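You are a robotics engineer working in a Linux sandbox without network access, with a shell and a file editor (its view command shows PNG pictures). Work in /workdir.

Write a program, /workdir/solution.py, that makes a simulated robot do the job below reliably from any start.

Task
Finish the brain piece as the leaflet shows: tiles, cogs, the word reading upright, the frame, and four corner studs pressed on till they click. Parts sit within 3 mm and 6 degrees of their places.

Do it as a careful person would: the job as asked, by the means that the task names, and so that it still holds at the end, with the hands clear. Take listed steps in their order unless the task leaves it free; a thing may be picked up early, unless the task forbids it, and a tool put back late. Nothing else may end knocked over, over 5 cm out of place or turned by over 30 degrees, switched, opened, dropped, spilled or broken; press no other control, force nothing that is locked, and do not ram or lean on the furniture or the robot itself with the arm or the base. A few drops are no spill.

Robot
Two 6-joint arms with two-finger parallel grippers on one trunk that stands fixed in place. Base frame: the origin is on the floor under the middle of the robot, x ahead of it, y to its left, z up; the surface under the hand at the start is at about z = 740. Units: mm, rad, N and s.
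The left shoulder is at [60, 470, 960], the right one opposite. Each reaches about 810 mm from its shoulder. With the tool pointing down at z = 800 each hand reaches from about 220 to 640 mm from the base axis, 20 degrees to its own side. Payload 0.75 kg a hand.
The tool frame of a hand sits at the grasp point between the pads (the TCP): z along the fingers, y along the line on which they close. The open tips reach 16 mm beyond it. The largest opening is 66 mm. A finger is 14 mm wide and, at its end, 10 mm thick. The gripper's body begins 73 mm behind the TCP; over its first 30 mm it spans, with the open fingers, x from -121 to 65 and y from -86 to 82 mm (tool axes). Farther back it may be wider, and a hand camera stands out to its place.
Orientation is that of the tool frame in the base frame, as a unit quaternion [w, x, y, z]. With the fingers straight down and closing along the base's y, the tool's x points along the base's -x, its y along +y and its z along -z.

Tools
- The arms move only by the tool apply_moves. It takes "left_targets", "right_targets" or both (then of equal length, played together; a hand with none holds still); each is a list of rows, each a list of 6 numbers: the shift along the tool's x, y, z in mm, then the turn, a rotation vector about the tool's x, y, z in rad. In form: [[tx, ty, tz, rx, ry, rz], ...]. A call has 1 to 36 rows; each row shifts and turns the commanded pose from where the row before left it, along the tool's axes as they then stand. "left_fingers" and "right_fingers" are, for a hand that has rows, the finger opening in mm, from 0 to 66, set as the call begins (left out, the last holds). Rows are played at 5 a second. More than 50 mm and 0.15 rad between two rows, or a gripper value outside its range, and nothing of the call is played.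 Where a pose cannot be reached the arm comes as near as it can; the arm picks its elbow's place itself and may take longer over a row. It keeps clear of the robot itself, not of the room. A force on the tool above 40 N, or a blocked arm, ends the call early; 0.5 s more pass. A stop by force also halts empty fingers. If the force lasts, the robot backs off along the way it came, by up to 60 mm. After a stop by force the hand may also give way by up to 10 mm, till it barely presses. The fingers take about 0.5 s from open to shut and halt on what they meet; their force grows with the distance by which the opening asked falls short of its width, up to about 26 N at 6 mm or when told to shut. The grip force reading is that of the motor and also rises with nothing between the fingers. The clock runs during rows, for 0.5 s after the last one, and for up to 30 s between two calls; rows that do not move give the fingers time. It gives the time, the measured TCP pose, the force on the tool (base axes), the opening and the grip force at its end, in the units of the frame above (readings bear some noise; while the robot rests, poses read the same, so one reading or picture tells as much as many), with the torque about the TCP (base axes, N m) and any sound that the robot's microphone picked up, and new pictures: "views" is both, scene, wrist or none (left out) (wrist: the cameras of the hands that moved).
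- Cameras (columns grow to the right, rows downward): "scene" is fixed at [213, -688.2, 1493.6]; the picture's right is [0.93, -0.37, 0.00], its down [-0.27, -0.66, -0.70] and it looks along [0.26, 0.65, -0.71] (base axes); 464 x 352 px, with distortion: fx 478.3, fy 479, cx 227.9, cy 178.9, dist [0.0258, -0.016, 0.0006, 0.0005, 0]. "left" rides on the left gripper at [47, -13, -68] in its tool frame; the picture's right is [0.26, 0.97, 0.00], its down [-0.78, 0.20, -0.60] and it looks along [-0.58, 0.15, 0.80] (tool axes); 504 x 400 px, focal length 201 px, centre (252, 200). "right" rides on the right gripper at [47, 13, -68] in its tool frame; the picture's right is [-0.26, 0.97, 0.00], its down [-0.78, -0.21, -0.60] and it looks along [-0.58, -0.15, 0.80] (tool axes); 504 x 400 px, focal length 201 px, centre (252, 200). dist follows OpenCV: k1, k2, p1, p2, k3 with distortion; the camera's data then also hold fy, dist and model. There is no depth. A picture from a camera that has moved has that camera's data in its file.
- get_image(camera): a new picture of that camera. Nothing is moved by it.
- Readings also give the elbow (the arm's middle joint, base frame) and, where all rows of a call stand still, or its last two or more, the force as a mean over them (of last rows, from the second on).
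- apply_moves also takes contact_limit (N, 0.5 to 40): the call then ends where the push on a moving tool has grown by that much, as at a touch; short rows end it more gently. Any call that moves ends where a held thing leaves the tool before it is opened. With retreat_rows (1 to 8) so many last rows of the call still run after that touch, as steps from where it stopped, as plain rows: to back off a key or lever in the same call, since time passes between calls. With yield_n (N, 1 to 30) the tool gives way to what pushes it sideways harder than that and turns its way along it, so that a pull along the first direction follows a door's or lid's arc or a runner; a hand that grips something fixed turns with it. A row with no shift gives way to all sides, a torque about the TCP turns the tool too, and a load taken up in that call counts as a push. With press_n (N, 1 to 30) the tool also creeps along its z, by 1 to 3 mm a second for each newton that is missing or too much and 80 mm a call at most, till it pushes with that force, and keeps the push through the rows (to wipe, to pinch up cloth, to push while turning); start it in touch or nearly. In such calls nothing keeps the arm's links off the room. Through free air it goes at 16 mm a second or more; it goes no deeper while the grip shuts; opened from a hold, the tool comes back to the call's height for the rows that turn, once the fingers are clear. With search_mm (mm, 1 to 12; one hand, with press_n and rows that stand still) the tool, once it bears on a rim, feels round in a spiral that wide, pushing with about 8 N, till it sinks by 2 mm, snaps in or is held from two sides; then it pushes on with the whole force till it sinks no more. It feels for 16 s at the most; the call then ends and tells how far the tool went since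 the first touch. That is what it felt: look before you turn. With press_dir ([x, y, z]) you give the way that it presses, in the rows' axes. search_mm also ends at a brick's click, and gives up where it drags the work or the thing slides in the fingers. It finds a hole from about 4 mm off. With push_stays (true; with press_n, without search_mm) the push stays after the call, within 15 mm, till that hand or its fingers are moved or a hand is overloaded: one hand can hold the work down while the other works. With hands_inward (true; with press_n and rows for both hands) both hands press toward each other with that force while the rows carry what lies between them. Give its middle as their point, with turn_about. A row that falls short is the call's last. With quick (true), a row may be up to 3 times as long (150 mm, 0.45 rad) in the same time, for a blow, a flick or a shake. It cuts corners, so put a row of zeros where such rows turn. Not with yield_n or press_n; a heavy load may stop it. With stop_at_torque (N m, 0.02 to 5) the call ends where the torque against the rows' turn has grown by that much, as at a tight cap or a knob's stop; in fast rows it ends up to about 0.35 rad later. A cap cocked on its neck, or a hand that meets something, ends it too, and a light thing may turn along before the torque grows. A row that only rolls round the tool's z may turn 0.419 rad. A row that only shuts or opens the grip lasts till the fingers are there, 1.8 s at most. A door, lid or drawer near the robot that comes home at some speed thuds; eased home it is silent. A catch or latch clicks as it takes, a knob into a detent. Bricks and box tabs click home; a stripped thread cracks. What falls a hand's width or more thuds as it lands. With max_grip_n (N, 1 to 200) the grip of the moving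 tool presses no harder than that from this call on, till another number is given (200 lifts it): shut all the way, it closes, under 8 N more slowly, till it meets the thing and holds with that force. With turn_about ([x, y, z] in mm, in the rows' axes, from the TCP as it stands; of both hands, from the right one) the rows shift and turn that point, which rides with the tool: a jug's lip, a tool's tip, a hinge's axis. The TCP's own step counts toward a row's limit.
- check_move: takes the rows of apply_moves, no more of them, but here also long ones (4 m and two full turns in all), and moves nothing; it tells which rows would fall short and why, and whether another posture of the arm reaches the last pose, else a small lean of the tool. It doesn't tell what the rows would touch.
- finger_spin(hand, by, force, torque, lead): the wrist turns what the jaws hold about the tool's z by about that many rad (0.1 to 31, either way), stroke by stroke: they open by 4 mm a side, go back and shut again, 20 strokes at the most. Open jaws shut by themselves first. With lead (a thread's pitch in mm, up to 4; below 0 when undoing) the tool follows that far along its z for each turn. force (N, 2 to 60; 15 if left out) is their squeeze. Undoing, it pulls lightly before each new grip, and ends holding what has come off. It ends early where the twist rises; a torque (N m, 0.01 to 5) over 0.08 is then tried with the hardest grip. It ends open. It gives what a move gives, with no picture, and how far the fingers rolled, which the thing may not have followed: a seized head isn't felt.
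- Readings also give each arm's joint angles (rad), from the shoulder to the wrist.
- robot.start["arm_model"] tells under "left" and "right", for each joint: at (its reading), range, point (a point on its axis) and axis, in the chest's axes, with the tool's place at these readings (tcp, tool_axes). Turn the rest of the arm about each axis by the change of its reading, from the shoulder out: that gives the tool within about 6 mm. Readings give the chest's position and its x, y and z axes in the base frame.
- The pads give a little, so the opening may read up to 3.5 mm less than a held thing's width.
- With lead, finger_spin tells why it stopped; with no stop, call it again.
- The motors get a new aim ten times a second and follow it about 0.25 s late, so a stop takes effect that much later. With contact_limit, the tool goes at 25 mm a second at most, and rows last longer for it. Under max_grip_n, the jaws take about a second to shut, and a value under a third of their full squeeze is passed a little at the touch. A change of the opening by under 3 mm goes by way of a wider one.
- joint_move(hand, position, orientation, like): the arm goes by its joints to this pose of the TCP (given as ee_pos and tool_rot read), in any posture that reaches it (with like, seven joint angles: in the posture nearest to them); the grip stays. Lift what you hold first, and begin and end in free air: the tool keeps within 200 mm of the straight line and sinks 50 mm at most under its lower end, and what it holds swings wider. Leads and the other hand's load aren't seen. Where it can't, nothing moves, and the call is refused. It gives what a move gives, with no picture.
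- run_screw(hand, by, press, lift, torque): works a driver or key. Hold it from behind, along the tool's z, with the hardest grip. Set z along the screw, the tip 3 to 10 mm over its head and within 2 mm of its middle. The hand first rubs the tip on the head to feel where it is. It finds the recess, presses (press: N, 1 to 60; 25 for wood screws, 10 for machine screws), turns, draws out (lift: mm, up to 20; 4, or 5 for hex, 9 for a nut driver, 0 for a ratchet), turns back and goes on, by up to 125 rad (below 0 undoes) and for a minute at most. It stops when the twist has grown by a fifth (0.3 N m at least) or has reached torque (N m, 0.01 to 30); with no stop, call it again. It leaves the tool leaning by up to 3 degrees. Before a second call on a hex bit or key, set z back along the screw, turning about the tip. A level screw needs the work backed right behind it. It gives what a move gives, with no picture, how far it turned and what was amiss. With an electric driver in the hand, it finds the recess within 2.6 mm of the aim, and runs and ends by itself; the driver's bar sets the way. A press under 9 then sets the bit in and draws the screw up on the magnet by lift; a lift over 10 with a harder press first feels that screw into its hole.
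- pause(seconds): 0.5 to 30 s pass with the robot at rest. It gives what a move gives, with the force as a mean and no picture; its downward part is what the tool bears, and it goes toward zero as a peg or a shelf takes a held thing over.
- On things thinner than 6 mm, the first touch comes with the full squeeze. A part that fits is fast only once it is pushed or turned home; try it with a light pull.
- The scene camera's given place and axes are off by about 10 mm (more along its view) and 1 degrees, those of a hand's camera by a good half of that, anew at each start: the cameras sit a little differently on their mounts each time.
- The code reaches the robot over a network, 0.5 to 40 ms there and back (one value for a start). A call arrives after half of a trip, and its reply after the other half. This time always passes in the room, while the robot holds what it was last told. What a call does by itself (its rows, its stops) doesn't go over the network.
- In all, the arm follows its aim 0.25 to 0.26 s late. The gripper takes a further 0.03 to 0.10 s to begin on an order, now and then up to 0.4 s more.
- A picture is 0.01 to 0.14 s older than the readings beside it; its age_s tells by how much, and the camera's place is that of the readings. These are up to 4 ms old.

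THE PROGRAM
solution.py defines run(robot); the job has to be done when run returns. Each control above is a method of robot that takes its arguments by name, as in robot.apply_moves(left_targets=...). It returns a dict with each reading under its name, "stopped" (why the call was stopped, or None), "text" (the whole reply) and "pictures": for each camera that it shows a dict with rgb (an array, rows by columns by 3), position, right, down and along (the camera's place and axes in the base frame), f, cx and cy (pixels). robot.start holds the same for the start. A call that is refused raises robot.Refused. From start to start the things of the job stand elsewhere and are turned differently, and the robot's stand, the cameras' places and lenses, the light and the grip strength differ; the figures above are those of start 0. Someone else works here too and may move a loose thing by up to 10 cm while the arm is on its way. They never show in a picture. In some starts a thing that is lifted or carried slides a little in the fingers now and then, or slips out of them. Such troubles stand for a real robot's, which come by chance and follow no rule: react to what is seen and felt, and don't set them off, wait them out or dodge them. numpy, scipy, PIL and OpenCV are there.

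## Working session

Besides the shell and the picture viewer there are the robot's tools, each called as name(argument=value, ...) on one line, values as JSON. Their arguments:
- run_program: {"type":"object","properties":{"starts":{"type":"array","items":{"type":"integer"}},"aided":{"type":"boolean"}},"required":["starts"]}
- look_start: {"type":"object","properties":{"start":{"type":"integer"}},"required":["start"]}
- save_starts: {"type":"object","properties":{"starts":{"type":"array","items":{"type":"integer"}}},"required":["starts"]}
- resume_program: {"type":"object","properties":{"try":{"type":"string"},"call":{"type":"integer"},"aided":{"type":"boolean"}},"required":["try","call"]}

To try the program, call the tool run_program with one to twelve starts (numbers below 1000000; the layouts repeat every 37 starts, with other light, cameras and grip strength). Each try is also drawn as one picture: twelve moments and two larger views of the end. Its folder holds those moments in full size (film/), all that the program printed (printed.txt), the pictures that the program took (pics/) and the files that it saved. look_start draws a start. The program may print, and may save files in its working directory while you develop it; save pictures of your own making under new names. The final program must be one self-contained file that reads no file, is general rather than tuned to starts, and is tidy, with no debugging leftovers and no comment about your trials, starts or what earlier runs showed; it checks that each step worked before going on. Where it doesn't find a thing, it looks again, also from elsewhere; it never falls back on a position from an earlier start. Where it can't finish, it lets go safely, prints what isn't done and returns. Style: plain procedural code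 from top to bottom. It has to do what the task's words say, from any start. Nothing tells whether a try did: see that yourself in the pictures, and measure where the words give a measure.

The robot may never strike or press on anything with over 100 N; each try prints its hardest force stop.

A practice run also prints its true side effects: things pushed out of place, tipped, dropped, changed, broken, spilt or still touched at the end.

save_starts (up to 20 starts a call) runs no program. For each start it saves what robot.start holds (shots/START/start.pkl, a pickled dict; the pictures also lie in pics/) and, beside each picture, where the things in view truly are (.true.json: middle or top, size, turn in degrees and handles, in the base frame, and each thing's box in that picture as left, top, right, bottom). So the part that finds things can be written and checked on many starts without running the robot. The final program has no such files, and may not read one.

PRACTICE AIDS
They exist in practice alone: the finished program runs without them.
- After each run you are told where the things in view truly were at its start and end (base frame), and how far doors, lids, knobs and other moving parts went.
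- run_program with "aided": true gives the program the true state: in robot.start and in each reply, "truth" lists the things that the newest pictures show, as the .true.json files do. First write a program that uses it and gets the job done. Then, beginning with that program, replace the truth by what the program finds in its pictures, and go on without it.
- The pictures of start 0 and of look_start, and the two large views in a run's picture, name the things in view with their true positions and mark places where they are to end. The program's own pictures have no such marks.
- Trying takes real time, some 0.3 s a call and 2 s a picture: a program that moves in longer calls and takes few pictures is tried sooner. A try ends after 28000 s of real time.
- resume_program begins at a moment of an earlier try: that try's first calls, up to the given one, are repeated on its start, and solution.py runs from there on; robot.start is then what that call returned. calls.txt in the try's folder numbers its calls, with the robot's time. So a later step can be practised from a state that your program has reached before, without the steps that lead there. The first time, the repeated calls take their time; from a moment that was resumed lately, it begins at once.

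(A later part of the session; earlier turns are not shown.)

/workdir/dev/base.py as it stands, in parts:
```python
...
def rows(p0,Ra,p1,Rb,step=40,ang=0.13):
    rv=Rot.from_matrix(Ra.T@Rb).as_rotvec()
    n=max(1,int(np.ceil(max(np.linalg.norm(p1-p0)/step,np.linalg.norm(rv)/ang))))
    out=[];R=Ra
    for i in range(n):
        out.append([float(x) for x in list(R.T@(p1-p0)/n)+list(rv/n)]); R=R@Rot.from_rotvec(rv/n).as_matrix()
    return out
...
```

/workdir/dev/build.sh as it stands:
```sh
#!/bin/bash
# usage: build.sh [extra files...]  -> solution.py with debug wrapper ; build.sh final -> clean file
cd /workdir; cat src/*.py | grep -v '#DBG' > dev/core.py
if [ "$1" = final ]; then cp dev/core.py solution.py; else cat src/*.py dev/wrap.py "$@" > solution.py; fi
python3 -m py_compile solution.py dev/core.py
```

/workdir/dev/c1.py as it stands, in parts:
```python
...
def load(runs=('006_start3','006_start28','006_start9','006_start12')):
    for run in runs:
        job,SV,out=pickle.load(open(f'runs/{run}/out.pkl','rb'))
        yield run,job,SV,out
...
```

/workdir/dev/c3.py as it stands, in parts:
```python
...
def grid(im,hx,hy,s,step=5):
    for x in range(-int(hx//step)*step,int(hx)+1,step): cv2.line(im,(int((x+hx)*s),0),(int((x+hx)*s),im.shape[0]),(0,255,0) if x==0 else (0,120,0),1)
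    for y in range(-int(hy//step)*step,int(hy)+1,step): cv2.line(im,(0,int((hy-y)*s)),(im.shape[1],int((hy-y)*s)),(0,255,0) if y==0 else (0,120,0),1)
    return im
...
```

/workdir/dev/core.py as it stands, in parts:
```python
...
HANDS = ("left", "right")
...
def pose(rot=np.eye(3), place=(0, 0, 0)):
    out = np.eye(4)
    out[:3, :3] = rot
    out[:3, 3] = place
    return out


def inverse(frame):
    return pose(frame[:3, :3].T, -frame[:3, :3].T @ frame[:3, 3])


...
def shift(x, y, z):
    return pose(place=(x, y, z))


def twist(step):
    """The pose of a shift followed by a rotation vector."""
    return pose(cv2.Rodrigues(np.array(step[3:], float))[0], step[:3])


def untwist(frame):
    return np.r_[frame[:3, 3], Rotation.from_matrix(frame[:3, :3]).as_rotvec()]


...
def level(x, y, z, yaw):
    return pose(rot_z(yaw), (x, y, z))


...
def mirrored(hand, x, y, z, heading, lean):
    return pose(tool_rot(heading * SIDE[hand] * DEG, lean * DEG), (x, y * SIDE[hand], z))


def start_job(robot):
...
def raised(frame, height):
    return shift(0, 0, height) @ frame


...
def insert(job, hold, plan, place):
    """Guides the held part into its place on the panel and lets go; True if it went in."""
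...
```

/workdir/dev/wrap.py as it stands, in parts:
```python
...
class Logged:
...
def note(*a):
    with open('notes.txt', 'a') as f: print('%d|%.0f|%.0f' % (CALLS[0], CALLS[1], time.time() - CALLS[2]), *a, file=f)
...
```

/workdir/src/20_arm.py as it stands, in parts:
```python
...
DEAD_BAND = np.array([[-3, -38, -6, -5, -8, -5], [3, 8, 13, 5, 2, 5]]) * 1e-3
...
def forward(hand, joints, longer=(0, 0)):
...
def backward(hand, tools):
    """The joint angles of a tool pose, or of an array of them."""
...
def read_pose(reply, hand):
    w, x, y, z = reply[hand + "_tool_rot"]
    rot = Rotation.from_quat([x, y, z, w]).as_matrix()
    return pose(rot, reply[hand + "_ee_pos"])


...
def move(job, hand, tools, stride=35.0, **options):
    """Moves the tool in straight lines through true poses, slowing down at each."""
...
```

View /workdir/dev/a.png

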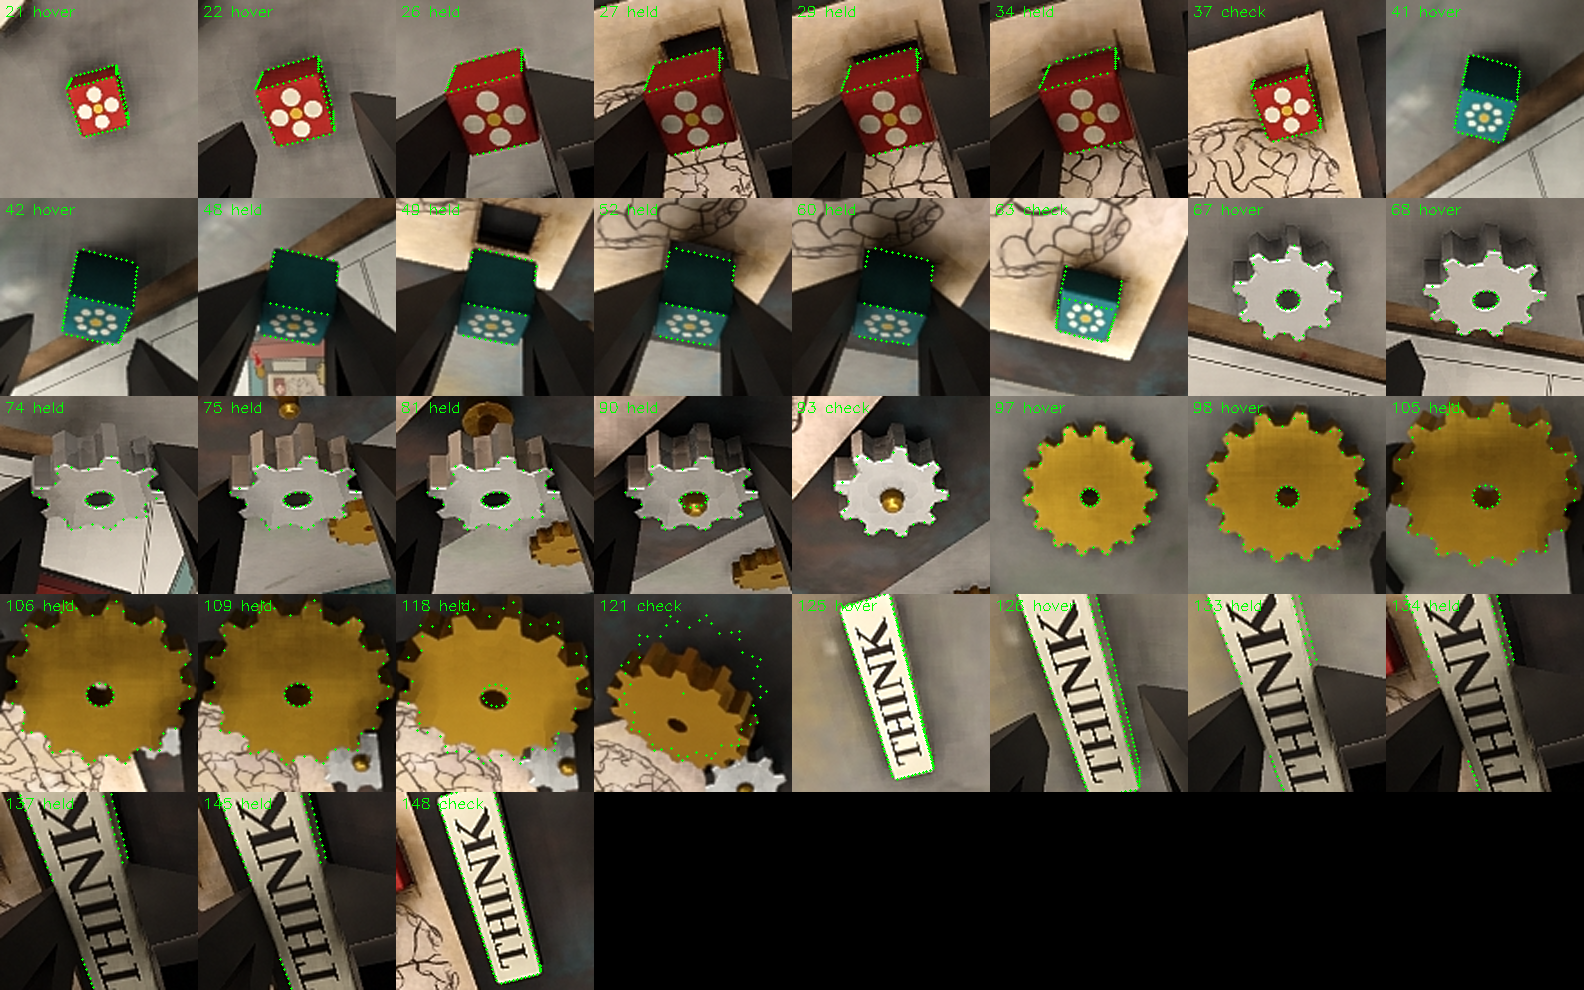

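```bash
cd /workdir; cat > dev/jl.py <<'E'
import sys,pickle; sys.path.insert(0,'/workdir/dev'); from core import *
np.set_printoptions(suppress=True,linewidth=220,precision=1,formatter={'float':lambda x:'%6.1f'%x})
def calls(run,S):
    st=pickle.load(open(f'/workdir/shots/{S}/start.pkl','rb')); aim={h:read_pose(st,h) for h in HANDS}; n=0
    with open(f'/workdir/runs/{run}/log.pkl','rb') as f:
        while True:
            try: name,a,r=pickle.load(f)
            except Exception: return
            n+=1
            for h in HANDS:
                if h+'_targets' in a:
                    A=[]
                    for row in a[h+'_targets']: aim[h]=aim[h]@twist(row); A.append(backward(h,aim[h]))
                    yield n,h,np.array(A),backward(h,read_pose(r,h)),a,r
if __name__=='__main__':
    prev=None
    for n,h,A,q,a,r in calls(sys.argv[1],int(sys.argv[2])):
        if int(sys.argv[3])<=n<=int(sys.argv[4]):
            print(n,h[0],len(A),'push-q0',(A[-2]-prev)*1e3,'moved',(q-prev)*1e3,'push-q',(A[-2]-q)*1e3,'rest-q',(A[-1]-q)*1e3)
        prev=q
    print(r['left_ee_pos'],r['left_tool_rot'],r['left_joint angles'],r['text'])
E
python3 dev/jl.py 007_start12 12 49 58;  python3 dev/jl.py 007_start12 12 106 116 | head -11; python3 dev/jl.py 007_start12 12 134 143 | head -10
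```

```text
49 l 17 push-q0 [-279.1   33.2  -49.5 -121.7  119.9  340.1] moved [-277.3   24.6  -58.8 -118.8  131.7  337.1] push-q [  -1.7    8.5    9.3   -2.9  -11.8    3.1] rest-q [   1.1  -13.3   -0.1    2.3   -3.9   -1.8]
50 l 7 push-q0 [  -1.6   29.5   26.0  -19.1  -54.6   29.0] moved [  -1.4   24.8   13.5  -12.5  -41.1   22.9] push-q [  -0.2    4.8   12.5   -6.6  -13.5    6.1] rest-q [   2.6  -17.1    3.1   -1.3   -5.6    1.2]
51 l 4 push-q0 [   2.6  -16.8   -6.2  -11.8    1.5    1.3] moved [   0.7    0.7   -2.9   -5.3   -1.5    1.9] push-q [   1.9  -17.5   -3.3   -6.5    3.1   -0.6] rest-q [   1.9  -17.5    3.7    1.2   -4.1   -0.6]
52 l 2 push-q0 [   1.9  -17.5    3.7    1.2   -4.1   -0.6] moved [   0.1    0.1   -0.6    0.1    0.5   -0.1] push-q [   1.8  -17.6    4.3    1.1   -4.6   -0.5] rest-q [   1.8  -17.6    4.3    1.1   -4.6   -0.5]
53 l 4 push-q0 [   2.1  -17.0    5.1  -12.7  -16.8   10.4] moved [  -0.1   -2.1    2.5   -7.5   -6.5   10.9] push-q [   2.2  -15.0    2.7   -5.2  -10.3   -0.5] rest-q [   2.2  -15.0    2.7    2.4   -2.0   -5.0]
54 l 4 push-q0 [  -3.4   15.2  -21.7   27.0   20.6  -24.8] moved [  -0.6    5.3  -16.3   25.8   20.4  -29.5] push-q [  -2.8    9.9   -5.4    1.2    0.2    4.7] rest-q [  -0.0  -11.4    2.6   -5.8   -6.5    5.8]
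55 l 4 push-q0 [  -5.3   15.1   -7.4  -12.9  -13.2    7.0] moved [  -3.5    9.3   -6.2   -7.2   -3.8   -0.2] push-q [  -1.8    5.8   -1.1   -5.7   -9.4    7.2] rest-q [   2.2  -18.1    7.8   -2.5   -4.2    8.0]
56 l 4 push-q0 [   1.7  -16.1    5.7    5.4    2.9   11.4] moved [   0.2   -2.3    3.4    8.6    3.9    5.5] push-q [   1.5  -13.8    2.3   -3.2   -1.0    6.0] rest-q [   1.5  -13.8    2.3   -6.7   -5.8    2.8]
57 l 4 push-q0 [   6.0  -39.8   13.4  -14.9  -12.4    8.2] moved [   0.7   -4.0    8.5  -12.0  -10.0    3.5] push-q [   5.3  -35.8    4.9   -2.9   -2.4    4.8] rest-q [   1.7  -13.9   -1.9   -1.0    1.9    2.3]
58 l 4 push-q0 [   1.7  -15.0    1.9   -2.5   -4.7    8.2] moved [   0.7   -1.1    2.8   -3.5   -2.9    3.3] push-q [   1.0  -13.8   -0.9    1.1   -1.7    4.8] rest-q [   1.0  -13.8   -0.9    1.1   -1.0    3.0]
[307.6, 400.0, 982.6] [0.0, -0.028, 0.999, -0.016] [0.253, -0.305, 0.0, 2.152, 0.031, 1.285, 0.298] time: 336.4
left_ee_pos: [307.6, 400.0, 982.6]
left_tool_rot: [0.0, -0.028, 0.999, -0.016]
left_force: [-0.8, 0.5, -0.3]
left_moment: [-0.04, 0.01, -0.05]
left_width: 66.1
left_grasp_force: 0.0
left_joint angles: [0.253, -0.305, 0.0, 2.152, 0.031, 1.285, 0.298]
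left_elbow: [27.0, 479.2, 1265.4]
right_ee_pos: [308.6, -393.9, 984.5]
right_tool_rot: [0.004, 0.032, 0.998, 0.047]
right_force: [1.0, 0.4, -0.4]
right_moment: [0.17, -0.29, -0.03]
right_width: 65.8
right_grasp_force: 0.0
right_joint angles: [0.229, -0.314, 0.0, 2.155, 0.094, 1.269, 0.265]
right_elbow: [26.5, -478.7, 1265.6]
right joints allow a turn about the tool's z of: [2.793, -3.316]
chest position: [-0.1, -0.2, 959.8]
chest axes: [[1.0, 0.0, 0.0], [0.0, 1.0, 0.0], [0.0, 0.0, 1.0]]
106 l 16 push-q0 [-286.7   51.8 -139.0    0.4   91.3 -328.8] moved [-287.0   39.2 -143.8    3.0   94.4 -330.7] push-q [   0.3   12.6    4.8   -2.6   -3.0    2.0] rest-q [   2.9   -4.8    0.2    1.5   -0.1    2.7]
107 l 6 push-q0 [  -0.4   39.5   11.1   -2.2  -35.3    2.6] moved [   0.5   30.6    6.5   -1.3  -29.9    1.6] push-q [  -0.9    8.9    4.6   -0.9   -5.4    1.0] rest-q [   1.7   -8.6    0.1    3.2   -2.5    0.3]
108 l 4 push-q0 [   2.6   -8.3    0.3   -8.9   -7.3    6.0] moved [  -0.3    0.6   -1.1   -3.4   -2.1    1.3] push-q [   2.9   -8.9    1.4   -5.5   -5.2    4.7] rest-q [   2.9   -8.9    1.4   -0.2   -1.9    3.8]
109 l 2 push-q0 [   2.9   -8.9    1.4   -0.2   -1.9    3.8] moved [   0.2    0.0   -0.4    0.0    0.4    0.1] push-q [   2.8   -8.9    1.8   -0.2   -2.3    3.6] rest-q [   2.8   -8.9    1.8   -0.2   -2.3    3.6]
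110 l 4 push-q0 [   2.6   15.3   -9.0   -9.2    6.0    7.7] moved [  -0.5    3.4   -4.0    0.2    3.4   -0.6] push-q [   3.1   11.9   -5.0   -9.5    2.6    8.3] rest-q [   3.1   -5.3   -0.7   -1.9   -0.6    5.5]
111 l 4 push-q0 [   6.6   14.9   -6.0  -13.4    4.1   11.9] moved [   1.9    6.3   -3.2   -2.7    2.8    5.0] push-q [   4.7    8.6   -2.8  -10.7    1.2    6.8] rest-q [   1.2  -10.1    2.0   -1.2   -2.7    2.2]
112 l 4 push-q0 [   1.9   -8.5    0.9  -16.3   -5.5    8.8] moved [  -0.7    0.4   -4.4   -7.9    3.2    4.7] push-q [   2.6   -8.8    5.3   -8.3   -8.7    4.1] rest-q [   2.6   -8.8    5.3    1.9   -5.5    0.2]
113 l 4 push-q0 [   1.9   -8.5    0.9   14.3    4.8   -5.5] moved [   0.0    0.0   -2.0   13.3    9.5   -8.1] push-q [   1.9   -8.5    2.9    0.9   -4.7    2.5] rest-q [   1.9   -8.5    2.9   -8.1   -9.7    5.1]
114 l 4 push-q0 [   1.9   -8.5    0.9  -17.1  -11.2    7.6] moved [   0.9    0.2   -1.2  -17.9   -4.8    5.1] push-q [   1.0   -8.6    2.1    0.8   -6.5    2.5] rest-q [   1.0   -8.6    2.1    5.5   -4.5    0.9]
115 l 4 push-q0 [   1.9   -8.5    0.9    7.4   -0.5    3.0] moved [  -1.1    0.7   -2.7   10.0    6.9   -3.8] push-q [   3.0   -9.2    3.6   -2.6   -7.4    6.8] rest-q [   3.0   -9.2    3.6   -2.7   -8.3    6.0]
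116 l 7 push-q0 [   1.3   11.0   18.6   -0.7  -31.1    4.4] moved [   0.6    2.9    3.6    0.4  -19.3    0.7] push-q [   0.7    8.1   15.0   -1.1  -11.8    3.7] rest-q [   0.7   -9.0   11.3    0.3  -11.1    3.7]
134 r 18 push-q0 [ 369.7  465.8 -818.5   26.2  450.6  552.2] moved [ 368.9  456.1 -827.4   29.4  458.1  552.5] push-q [   0.7    9.7    8.8   -3.2   -7.6   -0.3] rest-q [  -2.3  -17.0    2.8    1.8   -6.9   -3.2]
135 r 7 push-q0 [   5.3   39.8   -5.5  -13.0  -30.5   -2.8] moved [   2.4   29.9   -8.3   -8.6  -21.6   -0.6] push-q [   2.9    9.9    2.7   -4.4   -8.9   -2.2] rest-q [  -0.1  -16.8    8.8    0.6   -8.3    0.7]
136 r 4 push-q0 [  -1.0  -14.0    4.4   10.5    0.9   -9.5] moved [  -0.5    0.3   -6.1   11.7    9.2   -4.6] push-q [  -0.4  -14.4   10.6   -1.2   -8.2   -5.0] rest-q [  -0.4  -14.4   10.6   -2.5  -11.9   -0.4]
137 r 2 push-q0 [  -0.4  -14.4   10.6   -2.5  -11.9   -0.4] moved [   0.4   -1.7    3.2   -1.0   -5.3    0.6] push-q [  -0.8  -12.6    7.4   -1.5   -6.5   -1.1] rest-q [  -0.8  -12.6    7.4   -1.5   -6.5   -1.1]
138 r 4 push-q0 [   2.9  -13.2   14.4   -1.8  -19.4   -0.6] moved [   0.4    1.5   -2.6    0.5   -5.2    0.2] push-q [   2.5  -14.7   17.0   -2.3  -14.1   -0.8] rest-q [  -1.4  -14.7   15.3   -2.3  -12.2   -0.8]
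139 r 4 push-q0 [  -5.3  -38.7   27.9   -0.8  -19.4   -6.6] moved [  -2.6   -1.9   21.7    1.0  -15.9   -3.2] push-q [  -2.7  -36.8    6.1   -1.7   -3.4   -3.4] rest-q [   0.9  -12.8   -1.0   -3.3    1.1    2.5]
140 r 4 push-q0 [   4.6   11.2   -8.1   -4.9    5.7    8.4] moved [   3.4   -1.8   -4.3   -4.4    5.0    5.2] push-q [   1.2   12.9   -3.9   -0.5    0.7    3.2] rest-q [  -1.4  -10.4   -2.2    0.8    1.5   -1.9]
141 r 4 push-q0 [  -0.8  -11.9    1.1   -1.1   -5.4   -3.7] moved [  -0.1    0.0   -1.2   -0.0    1.1   -0.0] push-q [  -0.7  -12.0    2.3   -1.1   -6.5   -3.7] rest-q [  -0.7  -12.0    2.3   -1.1   -4.5   -0.4]
142 r 4 push-q0 [  -0.8  -11.9    1.1   -0.9   -7.8   -4.2] moved [   0.2    1.9  -10.4   -0.1    0.2   -1.2] push-q [  -1.0  -13.9   11.5   -0.7   -8.0   -3.0] rest-q [  -1.0  -13.9   11.5   -0.7   -4.4    0.4]
143 r 4 push-q0 [  -4.2   13.9   11.0    2.3    5.1   -5.5] moved [  -1.4    5.6    3.1    6.1    6.4   -5.0] push-q [  -2.8    8.3    8.0   -3.8   -1.3   -0.5] rest-q [  -0.9  -16.5    3.0   -3.2   -5.6    2.6]
```

```bash
cd /workdir; cat > dev/x2.py <<'E'
def run(robot):
    robot = Logged(robot); job = start_job(robot)
    move(job, "left", [mirrored("left", 400, 130, 830, -40, 5)]); move(job, "right", [mirrored("right", 420, 150, 830, -35, 20)])
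    base = {h: job[h]["joints"] + DEAD_BAND.mean(0) for h in HANDS}
    width = DEAD_BAND[1] - DEAD_BAND[0]
    tri = np.r_[np.arange(0, 7), np.arange(5, -7, -1), np.arange(-5, 1)] / 6
    out = []
    def go(offs, still):
        a = {}
        for h in HANDS:
            target = forward(h, base[h] + offs[h]); row = untwist(inverse(job[h]["aim"]) @ target); job[h]["aim"] = target
            a[h + "_targets"] = [[float(v) for v in row]] + [[0.0] * 6] * still
        r = robot.apply_moves(**a)
        out.append(({h: base[h] + offs[h] for h in HANDS}, {k: v for k, v in r.items() if k != "pictures"}))
    rng = np.random.default_rng(0); walk = np.zeros(6)
    for j in range(6):
        for t in tri:
            if j < 3: right = (width / 2 + 0.008) * t * [1, 1, -1, 1, -1, 1]
            else: right = (width / 2 + 0.008) * rng.uniform(-1, 1, 6) * (rng.random(6) < 0.5)
            go({"left": np.eye(6)[j] * (width[j] / 2 + 0.008) * t, "right": right}, 1)
    for _ in range(10): go({"left": np.zeros(6), "right": right}, 1)
    keep("out.pkl", out)
E
dev/build.sh dev/x2.py
```

```text
(no output)
```

run_program(starts=[12], aided=true)

```text
start 12: the program crashed; ended at 159 s after 162 calls; force stops 0; side effects: none; picture: runs/008_start12/film.png
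truly, at the start (base frame, mm): mounted brain panel middle [402.0, 0.0, 764.0], turned -90.0 degrees; teal flower tile middle [590.0, 106.0, 754.0], turned 122.0 degrees; red flower tile middle [363.0, -177.0, 754.0], turned 168.0 degrees; large cog middle [444.0, 164.0, 750.0], turned -163.0 degrees; small cog middle [583.0, -43.0, 750.0], turned 103.0 degrees; word block middle [382.0, -241.0, 753.0], turned -78.0 degrees; teal frame bar middle [474.0, 409.0, 752.0], turned 6.0 degrees; red frame bar middle [507.0, -245.0, 755.0], turned -90.0 degrees; teal frame bar middle [505.0, 287.0, 755.0], turned -23.0 degrees; red frame bar middle [565.0, -245.0, 755.0], turned -90.0 degrees; corner stud middle [357.0, 135.0, 754.0], turned -146.0 degrees; corner stud middle [259.0, 3.0, 748.0], turned -88.0 degrees; corner stud middle [306.0, -152.0, 754.0], turned -71.0 degrees; corner stud middle [297.0, -220.0, 754.0], turned -145.0 degrees; gray project board middle [442.0, 0.0, 743.0], turned -90.0 degrees
truly, at the end (base frame, mm): mounted brain panel middle [402.0, 0.0, 764.0], turned -90.0 degrees; teal flower tile middle [590.0, 106.0, 754.0], turned 122.0 degrees; red flower tile middle [363.0, -177.0, 754.0], turned 168.0 degrees; large cog middle [444.0, 164.0, 750.0], turned -163.0 degrees; small cog middle [583.0, -43.0, 750.0], turned 103.0 degrees; word block middle [382.0, -241.0, 753.0], turned -78.0 degrees; teal frame bar middle [474.0, 409.0, 752.0], turned 6.0 degrees; red frame bar middle [507.0, -245.0, 755.0], turned -90.0 degrees; teal frame bar middle [505.0, 287.0, 755.0], turned -23.0 degrees; red frame bar middle [565.0, -245.0, 755.0], turned -90.0 degrees; corner stud middle [357.0, 135.0, 754.0], turned -146.0 degrees; corner stud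 middle [259.0, 3.0, 748.0], turned -88.0 degrees; corner stud middle [306.0, -152.0, 754.0], turned -71.0 degrees; corner stud middle [297.0, -220.0, 754.0], turned -145.0 degrees; gray project board middle [442.0, 0.0, 743.0], turned -90.0 degrees; brain piece leaflet middle [712.0, 0.0, 873.0], turned -90.0 degrees
Traceback (most recent call last):
  File "solution.py", line 1669, in run
    keep("out.pkl", out)
    ^^^^
NameError: name 'keep' is not defined
```

```bash
cd /workdir; echo "def keep(name, obj):
    pickle.dump(obj, open(name, 'wb'))" >> dev/wrap.py; cat > dev/j2.py <<'E'
import sys; sys.path.insert(0,'dev'); from jl import *
import matplotlib; matplotlib.use('Agg'); import matplotlib.pyplot as plt
D={h:[] for h in HANDS}
for n,h,A,q,a,r in calls(sys.argv[1],int(sys.argv[2])):
    if n>2: D[h].append((A[-1],q,np.delete(r[h+'_joint angles'],2),r[h+'_force'],r[h+'_moment']))
fig,ax=plt.subplots(6,2,figsize=(17,12))
for c,h in enumerate(HANDS):
    A,q,J=(np.array([d[k] for d in D[h]]) for k in range(3))
    for j in range(6):
        ax[j,c].plot((A[:,j]-A[0,j])*1e3,'k-',lw=0.7); ax[j,c].plot((q[:,j]-A[0,j])*1e3,'r.-',ms=3,lw=0.7)
        s=np.sign(np.corrcoef(J[:,j],q[:,j])[0,1]); ax[j,c].plot((s*(J[:,j]-J[:,j].mean())+q[:,j].mean()-A[0,j])*1e3,'b-',lw=0.7); ax[j,c].grid()
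plt.tight_layout(); plt.savefig('dev/a.png',dpi=90)
E
python3 dev/j2.py 008_start12 12 2>&1 | tail -3
```

```text
    import matplotlib; matplotlib.use('Agg'); import matplotlib.pyplot as plt
    ^^^^^^^^^^^^^^^^^
ModuleNotFoundError: No module named 'matplotlib'
```

```bash
cd /workdir; cat > dev/plot.py <<'E'
import cv2,numpy as np
def panel(series,w=780,h=170,title='',x=None,dots=True):
    im=np.full((h,w,3),255,np.uint8); lo=min(np.min(s) for s,_ in series); hi=max(np.max(s) for s,_ in series)+1e-9
    Y=lambda v:(h-6-(np.asarray(v)-lo)/(hi-lo)*(h-12))
    step=10**np.floor(np.log10((hi-lo)/2.5)); step*= 5 if (hi-lo)/step>15 else 1
    for g in np.arange(np.ceil(lo/step)*step,hi,step):
        cv2.line(im,(0,int(Y(g))),(w,int(Y(g))),(220,220,220),1); cv2.putText(im,'%g'%round(g,4),(0,int(Y(g))),0,0.33,(90,90,90),1)
    for s,c in series:
        X=np.arange(len(s)) if x is None else np.asarray(x); X=25+(X-X.min())/(np.ptp(X)+1e-9)*(w-30)
        P=np.c_[X,Y(s)]; cv2.polylines(im,[np.int32(P*16)],False,c,1,cv2.LINE_AA,4)
        if dots:
            for p in P: cv2.circle(im,tuple(np.int32(p)),1,c,-1)
    cv2.putText(im,title,(40,12),0,0.45,(0,100,0),1); im[-1]=0
    return im
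E
cat > dev/j2.py <<'E'
import sys; sys.path.insert(0,'dev'); from jl import *; from plot import panel
D={h:[] for h in HANDS}
for n,h,A,q,a,r in calls(sys.argv[1],int(sys.argv[2])):
    if n>2: D[h].append((A[-1],q,np.delete(r[h+'_joint angles'],2),r[h+'_force'],r[h+'_moment']))
cols=[]
for c,h in enumerate(HANDS):
    A,q,J=(np.array([d[k] for d in D[h]]) for k in range(3)); rows=[]
    for j in range(6):
        s=np.sign(np.corrcoef(J[:,j],q[:,j])[0,1])
        rows.append(panel([((A[:,j]-A[0,j])*1e3,(0,0,0)),((q[:,j]-A[0,j])*1e3,(0,0,255)),((s*(J[:,j]-J[:,j].mean())+q[:,j].mean()-A[0,j])*1e3,(255,0,0))],title=f'{h} {j}'))
    cols.append(np.vstack(rows))
cv2.imwrite('dev/a.png',np.hstack(cols))
E
python3 dev/j2.py 008_start12 12 2>&1 | tail -3
```

```text
(no output)
```

View /workdir/dev/a.png

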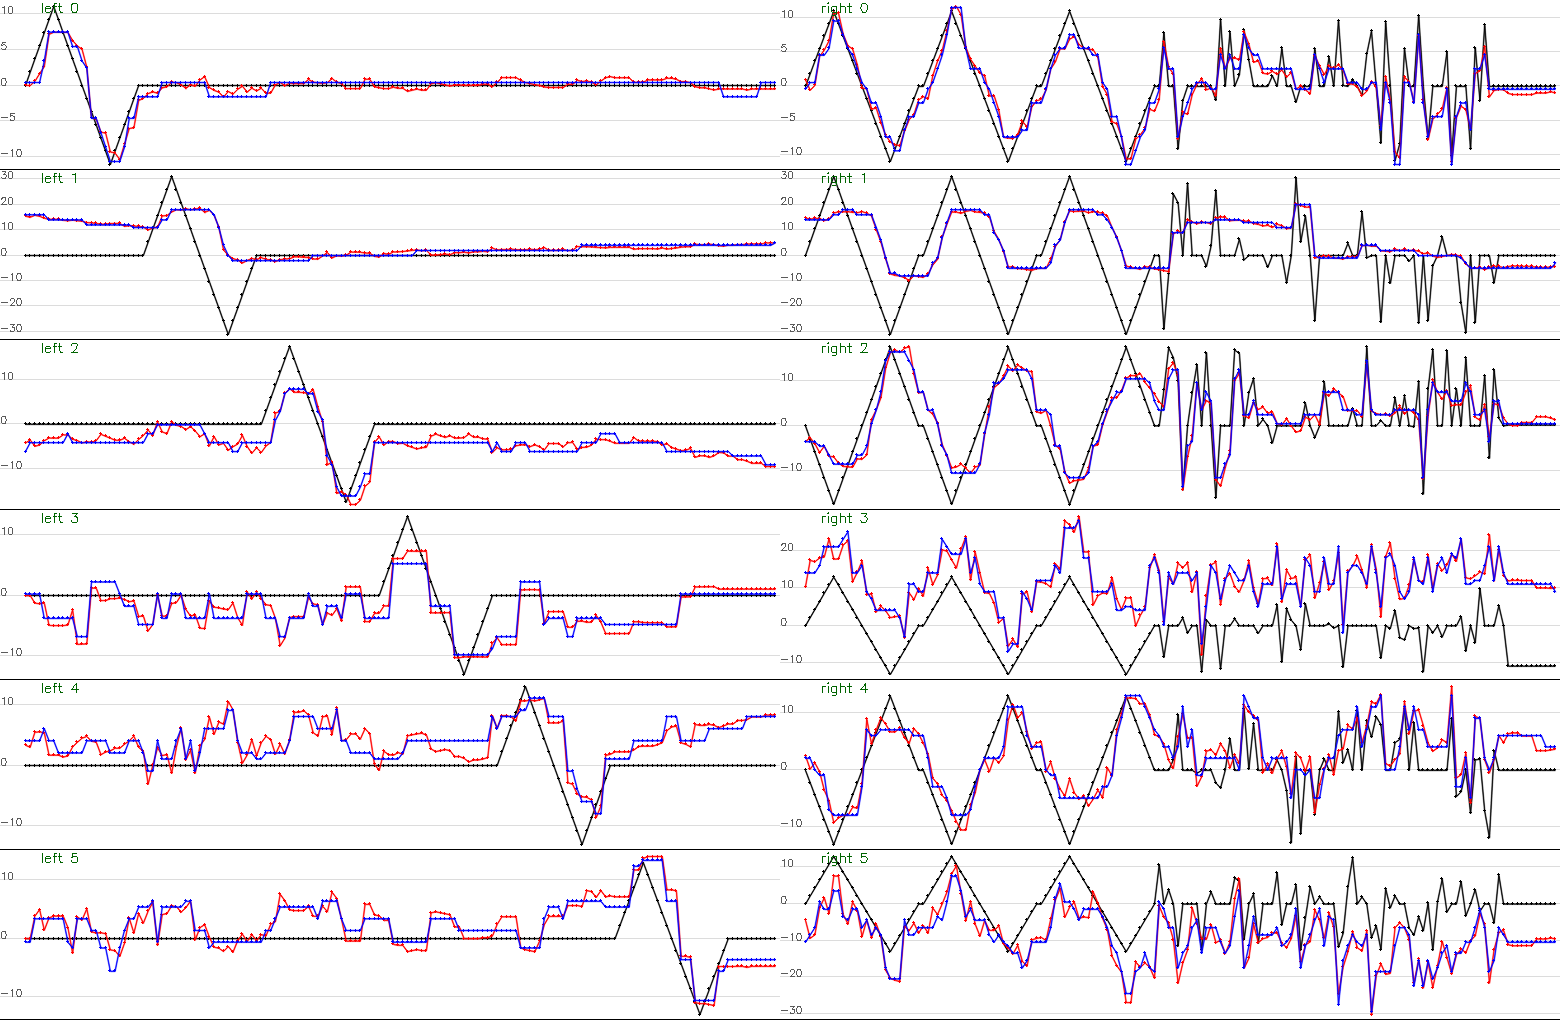

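```bash
cd /workdir; cat > dev/j3.py <<'E'
import sys; sys.path.insert(0,'dev'); from jl import *
D=[]
for n,h,A,q,a,r in calls(sys.argv[1],int(sys.argv[2])):
    if n>2 and h==sys.argv[3]: D.append((n,A[-1],q,np.delete(r[h+'_joint angles'],2),r))
h=sys.argv[3]; A0=D[0][1]; T0=forward(h,A0); t=0
for n,A,q,J,r in D:
    if int(sys.argv[4])<=n<=int(sys.argv[5]):
        c=untwist(inverse(T0)@forward(h,A))*[1,1,1,1e3,1e3,1e3]; m=untwist(inverse(T0)@read_pose(r,h))*[1,1,1,1e3,1e3,1e3]
        print(n,'%.1f'%(r['time']-t),'cmd',c,'got',m,'dq',(q-A0)*1e3,r[h+'_moment'])
    t=r['time']
E
python3 dev/j3.py 008_start12 12 left 76 102; echo;  python3 dev/j3.py 008_start12 12 left 126 153
```

```text
76 0.9 cmd [  -1.1   -0.1   -0.7    0.3   -2.9   -0.0] got [  -3.7   -0.6   -2.7    3.9   -6.6    2.4] dq [   0.9    0.9  -13.0   -4.3    5.2    5.9] [0.08, -0.04, -0.03]
77 1.0 cmd [  -0.0   -0.0   -0.0    0.0   -0.0   -0.0] got [  -1.5   -0.7   -1.2    2.7   -4.0    2.5] dq [  -0.2   -0.4   -4.1   -2.9    0.2    4.1] [0.32, 0.28, -0.04]
78 0.9 cmd [  -0.0   -0.0   -0.0    0.0   -0.0   -0.0] got [  -1.3   -0.7   -1.0    2.7   -4.0    2.5] dq [  -0.3   -0.6   -2.8   -2.9   -0.8    3.9] [0.28, 0.2, -0.06]
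79 0.9 cmd [  -0.0    0.3   -0.0   -1.7   -0.2    1.3] got [  -1.1   -0.6   -0.8    1.6   -1.5    2.5] dq [  -0.4    0.7   -4.7   -1.7    2.3    3.1] [0.28, 0.16, -0.03]
80 1.0 cmd [  -0.1    0.7   -0.0   -3.5   -0.3    2.6] got [  -1.0   -0.6   -0.7    1.6   -1.5    2.5] dq [  -0.4    0.5   -3.9   -1.7    1.8    3.1] [0.21, 0.15, 0.02]
81 1.0 cmd [  -0.1    1.0   -0.0   -5.2   -0.5    3.9] got [  -1.0    0.8   -0.3   -4.8   -1.3    2.8] dq [  -0.2    1.3   -3.9    6.1    1.7   -1.0] [-0.29, -0.21, 0.03]
82 0.9 cmd [  -0.1    1.4   -0.0   -6.9   -0.6    5.2] got [  -1.1    0.7   -0.4   -4.8   -1.3    2.8] dq [  -0.4    1.4   -4.3    6.1    2.1   -1.2] [-0.3, -0.22, 0.01]
83 1.1 cmd [  -0.2    1.7   -0.0   -8.7   -0.8    6.5] got [  -1.0    0.7   -0.3   -4.8   -1.3    2.8] dq [  -0.4    1.6   -4.3    6.1    1.8   -1.2] [-0.19, -0.1, 0.05]
84 1.0 cmd [  -0.2    2.1   -0.0  -10.4   -1.0    7.8] got [  -0.6    0.7   -0.3   -6.0    1.3    2.9] dq [  -0.8    1.8   -4.8    7.3    4.9   -2.2] [-0.3, -0.2, -0.01]
85 1.0 cmd [  -0.2    1.7   -0.0   -8.7   -0.8    6.5] got [  -0.7    0.8   -0.3   -6.0    1.3    2.9] dq [  -0.7    2.0   -5.2    7.3    5.0   -2.1] [-0.26, -0.17, 0.06]
86 1.0 cmd [  -0.1    1.4   -0.0   -6.9   -0.6    5.2] got [  -0.8    0.9   -0.3   -6.0    1.3    2.9] dq [  -0.5    2.2   -5.6    7.3    5.2   -1.9] [-0.21, -0.13, 0.04]
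87 0.9 cmd [  -0.1    1.0   -0.0   -5.2   -0.5    3.9] got [  -0.7    0.8   -0.4   -6.0    1.3    2.9] dq [  -0.7    1.8   -5.3    7.3    5.3   -2.1] [-0.18, -0.07, -0.02]
88 1.0 cmd [  -0.1    0.7   -0.0   -3.5   -0.3    2.6] got [  -0.7    0.8   -0.3   -6.0    1.3    2.9] dq [  -0.7    2.0   -5.2    7.3    5.0   -2.1] [-0.14, -0.08, 0.04]
89 0.9 cmd [  -0.0    0.3   -0.0   -1.7   -0.2    1.3] got [  -0.4   -0.4   -0.6    2.2    0.4    2.5] dq [   0.2    0.2   -2.7   -2.9    2.7    4.4] [0.29, 0.18, -0.02]
90 1.0 cmd [  -0.0   -0.0   -0.0    0.0   -0.0   -0.0] got [  -0.3   -0.3   -0.5    2.2    0.4    2.5] dq [   0.4    0.1   -2.2   -2.9    2.3    4.6] [0.23, 0.13, 0.02]
91 0.9 cmd [   0.0   -0.3   -0.0    1.7    0.2   -1.3] got [  -0.4   -0.4   -0.5    2.2    0.4    2.5] dq [   0.2    0.3   -2.6   -2.9    2.4    4.4] [0.08, 0.06, -0.04]
92 1.0 cmd [   0.1   -0.7   -0.0    3.5    0.3   -2.6] got [  -0.5   -0.5   -0.5    2.2    0.4    2.5] dq [   0.1    0.5   -2.9   -2.8    2.6    4.3] [0.09, 0.07, -0.03]
93 0.9 cmd [   0.1   -1.0   -0.0    5.2    0.5   -3.9] got [  -0.4   -0.5   -0.5    2.2    0.4    2.5] dq [  -0.1    0.3   -2.6   -2.8    2.4    4.1] [0.3, 0.21, -0.07]
94 1.0 cmd [   0.1   -1.4   -0.0    6.9    0.6   -5.2] got [  -0.5   -1.7   -0.2    8.2    0.2   -4.2] dq [   0.0    1.1   -3.1  -10.2    1.5    2.0] [0.18, 0.1, -0.08]
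95 0.9 cmd [   0.2   -1.7   -0.0    8.7    0.8   -6.5] got [  -0.5   -1.7   -0.2    8.2    0.2   -4.2] dq [   0.0    1.1   -3.1  -10.2    1.5    2.0] [0.15, 0.07, -0.06]
96 1.0 cmd [   0.2   -2.1   -0.0   10.4    1.0   -7.8] got [  -0.5   -1.7   -0.1    8.1    0.2   -6.0] dq [   0.0    1.2   -3.0  -10.1    1.2   -0.0] [0.31, 0.22, -0.08]
97 0.9 cmd [   0.2   -1.7   -0.0    8.7    0.8   -6.5] got [  -0.4   -1.7   -0.1    8.1    0.2   -6.0] dq [   0.0    1.0   -2.2  -10.1    0.6   -0.0] [0.17, 0.13, -0.04]
98 0.9 cmd [   0.1   -1.4   -0.0    6.9    0.6   -5.2] got [  -0.5   -1.7   -0.0    8.1    0.2   -6.0] dq [   0.0    1.4   -2.9  -10.1    0.9   -0.0] [0.2, 0.13, -0.03]
99 1.0 cmd [   0.1   -1.0   -0.0    5.2    0.5   -3.9] got [  -0.5   -1.7   -0.0    8.1    0.2   -6.0] dq [   0.0    1.4   -2.9  -10.1    0.9   -0.0] [-0.19, -0.2, -0.01]
100 1.0 cmd [   0.1   -0.7   -0.0    3.5    0.3   -2.6] got [  -0.6   -1.6   -0.0    8.1    0.2   -6.0] dq [   0.2    1.6   -3.3  -10.1    1.1    0.2] [-0.16, -0.24, -0.02]
101 0.9 cmd [   0.0   -0.3   -0.0    1.7    0.2   -1.3] got [  -0.6   -1.6   -0.1    8.1    0.2   -6.0] dq [   0.2    1.4   -3.3  -10.1    1.3    0.2] [-0.17, -0.22, 0.03]
102 1.1 cmd [  -0.0   -0.0   -0.0    0.0   -0.0   -0.0] got [  -0.1   -1.4   -0.2    5.8    5.3   -4.0] dq [  -0.2    2.9   -6.3   -7.8    8.2    0.4] [0.07, 0.19, 0.05]

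126 1.0 cmd [  -0.4   -0.0   -0.0    0.2   -2.2   -0.0] got [  -0.4   -0.5    0.5    4.8    1.6    2.3] dq [   1.1    2.9   -3.5   -6.3    1.7    7.1] [-0.17, -0.14, 0.03]
127 0.9 cmd [   0.0   -0.0   -0.0    0.0   -0.0   -0.0] got [  -0.5   -0.5    0.5    4.8    1.6    2.3] dq [   1.2    3.1   -3.8   -6.3    1.8    7.3] [-0.12, -0.05, 0.0]
128 1.0 cmd [   0.0   -0.0   -0.0    0.0   -0.0   -0.0] got [  -0.6   -0.5    0.5    4.8    1.6    2.3] dq [   1.1    3.2   -4.3   -6.3    2.2    7.1] [-0.09, -0.02, 0.02]
129 0.9 cmd [   0.0   -0.0   -0.0    0.0   -0.0    2.2] got [  -0.6   -0.5    0.5    4.8    1.6    2.3] dq [   1.1    3.2   -4.3   -6.3    2.2    7.1] [-0.07, -0.05, 0.07]
130 1.0 cmd [   0.0   -0.0   -0.0    0.0   -0.0    4.3] got [  -0.6   -0.5    0.5    4.8    1.6    2.3] dq [   1.1    3.2   -4.3   -6.3    2.2    7.1] [-0.07, -0.04, 0.02]
131 0.9 cmd [   0.0   -0.0   -0.0    0.0   -0.0    6.5] got [  -0.6   -0.5    0.5    4.8    1.6    2.3] dq [   1.1    3.2   -4.3   -6.3    2.2    7.1] [-0.07, -0.04, 0.08]
132 1.0 cmd [   0.0   -0.0   -0.0    0.0   -0.0    8.7] got [  -0.2   -0.5    0.4    3.2    2.3    8.8] dq [   0.4    2.4   -3.0   -4.3    2.6   11.8] [-0.27, -0.29, -0.02]
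133 0.9 cmd [   0.0   -0.0   -0.0    0.0   -0.0   10.8] got [  -0.3   -0.5    0.3    3.2    2.3    8.8] dq [   0.4    2.7   -3.8   -4.3    3.1   11.8] [-0.14, -0.24, 0.02]
134 1.0 cmd [   0.0   -0.0   -0.0    0.0   -0.0   13.0] got [  -0.3   -0.5    0.3    3.3    2.3   10.6] dq [   0.5    2.7   -3.8   -4.5    3.2   13.7] [-0.11, -0.16, 0.0]
135 0.9 cmd [   0.0   -0.0   -0.0    0.0   -0.0   10.8] got [  -0.3   -0.4    0.3    3.3    2.3   10.6] dq [   0.8    2.7   -3.8   -4.5    3.2   14.1] [-0.09, -0.14, 0.02]
136 1.0 cmd [   0.0   -0.0   -0.0    0.0   -0.0    8.7] got [  -0.3   -0.4    0.3    3.3    2.3   10.6] dq [   0.8    2.7   -3.8   -4.5    3.2   14.1] [-0.1, -0.15, 0.0]
137 0.9 cmd [   0.0   -0.0   -0.0    0.0   -0.0    6.5] got [  -0.3   -0.4    0.2    3.3    2.3   10.6] dq [   0.8    2.5   -3.9   -4.5    3.4   14.1] [-0.17, -0.2, -0.06]
138 1.0 cmd [   0.0   -0.0   -0.0    0.0   -0.0    4.3] got [  -0.5   -0.4    0.2    3.3    2.3   10.6] dq [   0.8    2.9   -4.6   -4.5    3.7   14.1] [-0.13, -0.22, -0.02]
139 0.9 cmd [   0.0   -0.0   -0.0    0.0   -0.0    2.2] got [  -0.1   -0.4    0.1    3.7    4.2    4.3] dq [   1.0    2.5   -4.4   -5.2    5.7    8.4] [-0.3, -0.17, 0.0]
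140 1.0 cmd [   0.0   -0.0   -0.0    0.0   -0.0   -0.0] got [  -0.2   -0.4    0.0    3.7    4.2    4.3] dq [   1.0    2.7   -5.2   -5.2    6.3    8.4] [-0.3, -0.2, 0.0]
141 0.9 cmd [   0.0   -0.0   -0.0    0.0   -0.0   -2.2] got [  -0.3   -0.4    0.0    3.7    4.2    4.3] dq [   0.8    2.9   -5.6   -5.2    6.5    8.2] [-0.07, -0.03, 0.02]
142 1.0 cmd [   0.0   -0.0   -0.0    0.0   -0.0   -4.3] got [  -1.0    0.1    0.1    0.0    1.1   -3.7] dq [   0.5    3.3   -5.9   -0.3    3.7   -3.0] [0.25, 0.3, 0.0]
143 0.9 cmd [   0.0   -0.0   -0.0    0.0   -0.0   -6.5] got [  -0.9    0.1    0.2    0.0    1.1   -3.7] dq [   0.5    3.4   -5.8   -0.3    3.5   -3.0] [0.22, 0.3, 0.0]
144 0.9 cmd [   0.0   -0.0   -0.0    0.0   -0.0   -8.7] got [  -0.9    0.1    0.3    0.0    1.1   -3.7] dq [   0.4    3.4   -5.4   -0.2    3.1   -3.2] [0.25, 0.31, 0.0]
145 1.0 cmd [   0.0   -0.0   -0.0    0.0   -0.0  -10.8] got [  -0.7    0.1    0.3   -1.5    3.6  -10.0] dq [  -0.2    4.4   -7.4    1.4    6.7  -11.0] [-0.34, -0.2, 0.01]
146 1.0 cmd [   0.0   -0.0   -0.0    0.0   -0.0  -13.0] got [  -0.6    0.0    0.3   -1.5    3.6  -10.0] dq [  -0.3    4.2   -7.1    1.4    6.6  -11.1] [-0.29, -0.16, 0.01]
147 0.9 cmd [   0.0   -0.0   -0.0    0.0   -0.0  -10.8] got [  -0.6    0.0    0.3   -1.5    3.6  -10.0] dq [  -0.3    4.2   -7.1    1.4    6.6  -11.1] [-0.28, -0.2, -0.01]
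148 0.9 cmd [   0.0   -0.0   -0.0    0.0   -0.0   -8.7] got [  -0.7   -0.1    0.3   -1.5    3.6  -10.0] dq [  -0.5    4.4   -7.4    1.4    6.8  -11.3] [-0.27, -0.18, 0.03]
149 1.0 cmd [   0.0   -0.0   -0.0    0.0   -0.0   -6.5] got [  -0.6   -0.1    0.3   -1.5    3.6  -10.0] dq [  -0.6    4.2   -7.1    1.4    6.6  -11.5] [-0.24, -0.19, 0.02]
150 0.9 cmd [   0.0   -0.0   -0.0    0.0   -0.0   -4.3] got [  -0.5   -0.1    0.2   -1.2    3.6   -3.7] dq [  -0.5    3.8   -6.3    1.0    6.3   -4.8] [-0.24, -0.29, -0.03]
151 1.0 cmd [   0.0   -0.0   -0.0    0.0   -0.0   -2.2] got [  -0.5   -0.1    0.1   -1.2    3.6   -3.7] dq [  -0.5    3.6   -6.4    1.0    6.5   -4.8] [-0.27, -0.25, 0.01]
152 0.9 cmd [   0.0   -0.0   -0.0    0.0   -0.0   -0.0] got [  -0.6   -0.1    0.2   -1.2    3.6   -3.7] dq [  -0.5    4.0   -7.2    1.0    6.8   -4.8] [-0.13, -0.2, 0.0]
153 1.0 cmd [   0.0   -0.0   -0.0    0.0   -0.0   -0.0] got [  -0.6   -0.1    0.2   -1.2    3.6   -3.7] dq [  -0.5    4.0   -7.2    1.0    6.8   -4.8] [-0.14, -0.21, -0.02]
```

```bash
cd /workdir; cat > dev/x3.py <<'E'
def run(robot):
    robot = Logged(robot); job = start_job(robot)
    B = {"left": mirrored("left", 400, 130, 830, -40, 5), "right": mirrored("right", 420, 150, 830, -35, 25)}
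    for h in HANDS: move(job, h, [B[h]])
    def go(poses, **o):
        a = {}
        for h in HANDS:
            rows = []
            for p in poses(h):
                rows.append([float(v) for v in untwist(inverse(job[h]["aim"]) @ p)]); job[h]["aim"] = p
            a[h + "_targets"] = rows
        r = robot.apply_moves(**a, **o)
        return np.concatenate([untwist(inverse(pose(place=B[h][:3, 3])) @ read_pose(r, h) @ pose(B[h][:3, :3].T)) * [1, 1, 1, 1e3, 1e3, 1e3] for h in HANDS])
    width = DEAD_BAND[1] - DEAD_BAND[0]
    def dither(h, n, amp):
        q = backward(h, B[h])
        return [forward(h, q + (-1) ** (k // 2) * amp * (1 - k / n)) for k in range(n)] + [B[h]] * 2
    protos = {
        "fast": lambda h: [B[h]] * 3,
        "slow": lambda h: [raised(B[h], z) for z in np.linspace(36, 0, 13)] + [B[h]] * 2,
        "slower": lambda h: [raised(B[h], z) for z in np.r_[30, 20, 12, np.linspace(8, 0, 17)]] + [B[h]] * 2,
        "zroll": lambda h: [B[h] @ level(0, 0, 0, a) for a in (0.1, 0.08, 0.06, 0.04, 0.02, 0, 0, 0)],
        "dither": lambda h: dither(h, 20, width * 0.9),
    }
    for name, p in protos.items():
        res = []
        for k in range(7):
            go(lambda h: [raised(B[h], 40)] * 2)
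            res.append(go(p))
        res = np.array(res); note(name); note(np.array2string(res, precision=1, suppress_small=True))
    res = []
    for k in range(6):
        go(lambda h: [raised(B[h], 40)] * 2)
        row = []
        for h in HANDS:
            x, y, z, w = Rotation.from_matrix(B[h][:3, :3]).as_quat()
            r = robot.joint_move(hand=h, position=list(B[h][:3, 3]), orientation=[w, x, y, z]); job[h]["aim"] = B[h]
            row += list(untwist(inverse(pose(place=B[h][:3, 3])) @ read_pose(r, h) @ pose(B[h][:3, :3].T)) * [1, 1, 1, 1e3, 1e3, 1e3])
        res.append(row)
    note("joint_move"); note(np.array2string(np.array(res), precision=1, suppress_small=True))
    res = []
    for k in range(8):
        go(lambda h: [raised(B[h], 40)] * 2)
        res.append(go(lambda h: [shift(0.4 * k, 0, 0) @ p for p in protos["slow"](h)]))
    note("slow with x offsets 0.4 k"); note(np.array2string(np.array(res), precision=1, suppress_small=True))
E
dev/build.sh dev/x3.py
```

```text
(no output)
```

run_program(starts=[12], aided=true)

```text
start 12: the program crashed; ended at 117 s after 60 calls; force stops 0; side effects: none; picture: runs/009_start12/film.png
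truly, at the start (base frame, mm): mounted brain panel middle [402.0, 0.0, 764.0], turned -90.0 degrees; teal flower tile middle [590.0, 106.0, 754.0], turned 122.0 degrees; red flower tile middle [363.0, -177.0, 754.0], turned 168.0 degrees; large cog middle [444.0, 164.0, 750.0], turned -163.0 degrees; small cog middle [583.0, -43.0, 750.0], turned 103.0 degrees; word block middle [382.0, -241.0, 753.0], turned -78.0 degrees; teal frame bar middle [474.0, 409.0, 752.0], turned 6.0 degrees; red frame bar middle [507.0, -245.0, 755.0], turned -90.0 degrees; teal frame bar middle [505.0, 287.0, 755.0], turned -23.0 degrees; red frame bar middle [565.0, -245.0, 755.0], turned -90.0 degrees; corner stud middle [357.0, 135.0, 754.0], turned -146.0 degrees; corner stud middle [259.0, 3.0, 748.0], turned -88.0 degrees; corner stud middle [306.0, -152.0, 754.0], turned -71.0 degrees; corner stud middle [297.0, -220.0, 754.0], turned -145.0 degrees; gray project board middle [442.0, 0.0, 743.0], turned -90.0 degrees
truly, at the end (base frame, mm): mounted brain panel middle [402.0, 0.0, 764.0], turned -90.0 degrees; teal flower tile middle [590.0, 106.0, 754.0], turned 122.0 degrees; red flower tile middle [363.0, -177.0, 754.0], turned 168.0 degrees; large cog middle [444.0, 164.0, 750.0], turned -163.0 degrees; small cog middle [583.0, -43.0, 750.0], turned 103.0 degrees; word block middle [382.0, -241.0, 753.0], turned -78.0 degrees; teal frame bar middle [474.0, 409.0, 752.0], turned 6.0 degrees; red frame bar middle [507.0, -245.0, 755.0], turned -90.0 degrees; teal frame bar middle [505.0, 287.0, 755.0], turned -23.0 degrees; red frame bar middle [565.0, -245.0, 755.0], turned -90.0 degrees; corner stud middle [357.0, 135.0, 754.0], turned -146.0 degrees; corner stud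 middle [259.0, 3.0, 748.0], turned -88.0 degrees; corner stud middle [306.0, -152.0, 754.0], turned -71.0 degrees; corner stud middle [297.0, -220.0, 754.0], turned -145.0 degrees; gray project board middle [442.0, 0.0, 743.0], turned -90.0 degrees; brain piece leaflet middle [712.0, 0.0, 873.0], turned -90.0 degrees
Traceback (most recent call last):
  File "solution.py", line 1678, in run
    res.append(go(p))
               ~~^^^
  File "solution.py", line 1661, in go
    r = robot.apply_moves(**a, **o)
  File "solution.py", line 1634, in call
    r = getattr(s.r, name)(**a); CALLS[0] += 1; CALLS[1] = r.get('time', CALLS[1])
Refused: row 1 steps farther than a row can; nothing moved
```

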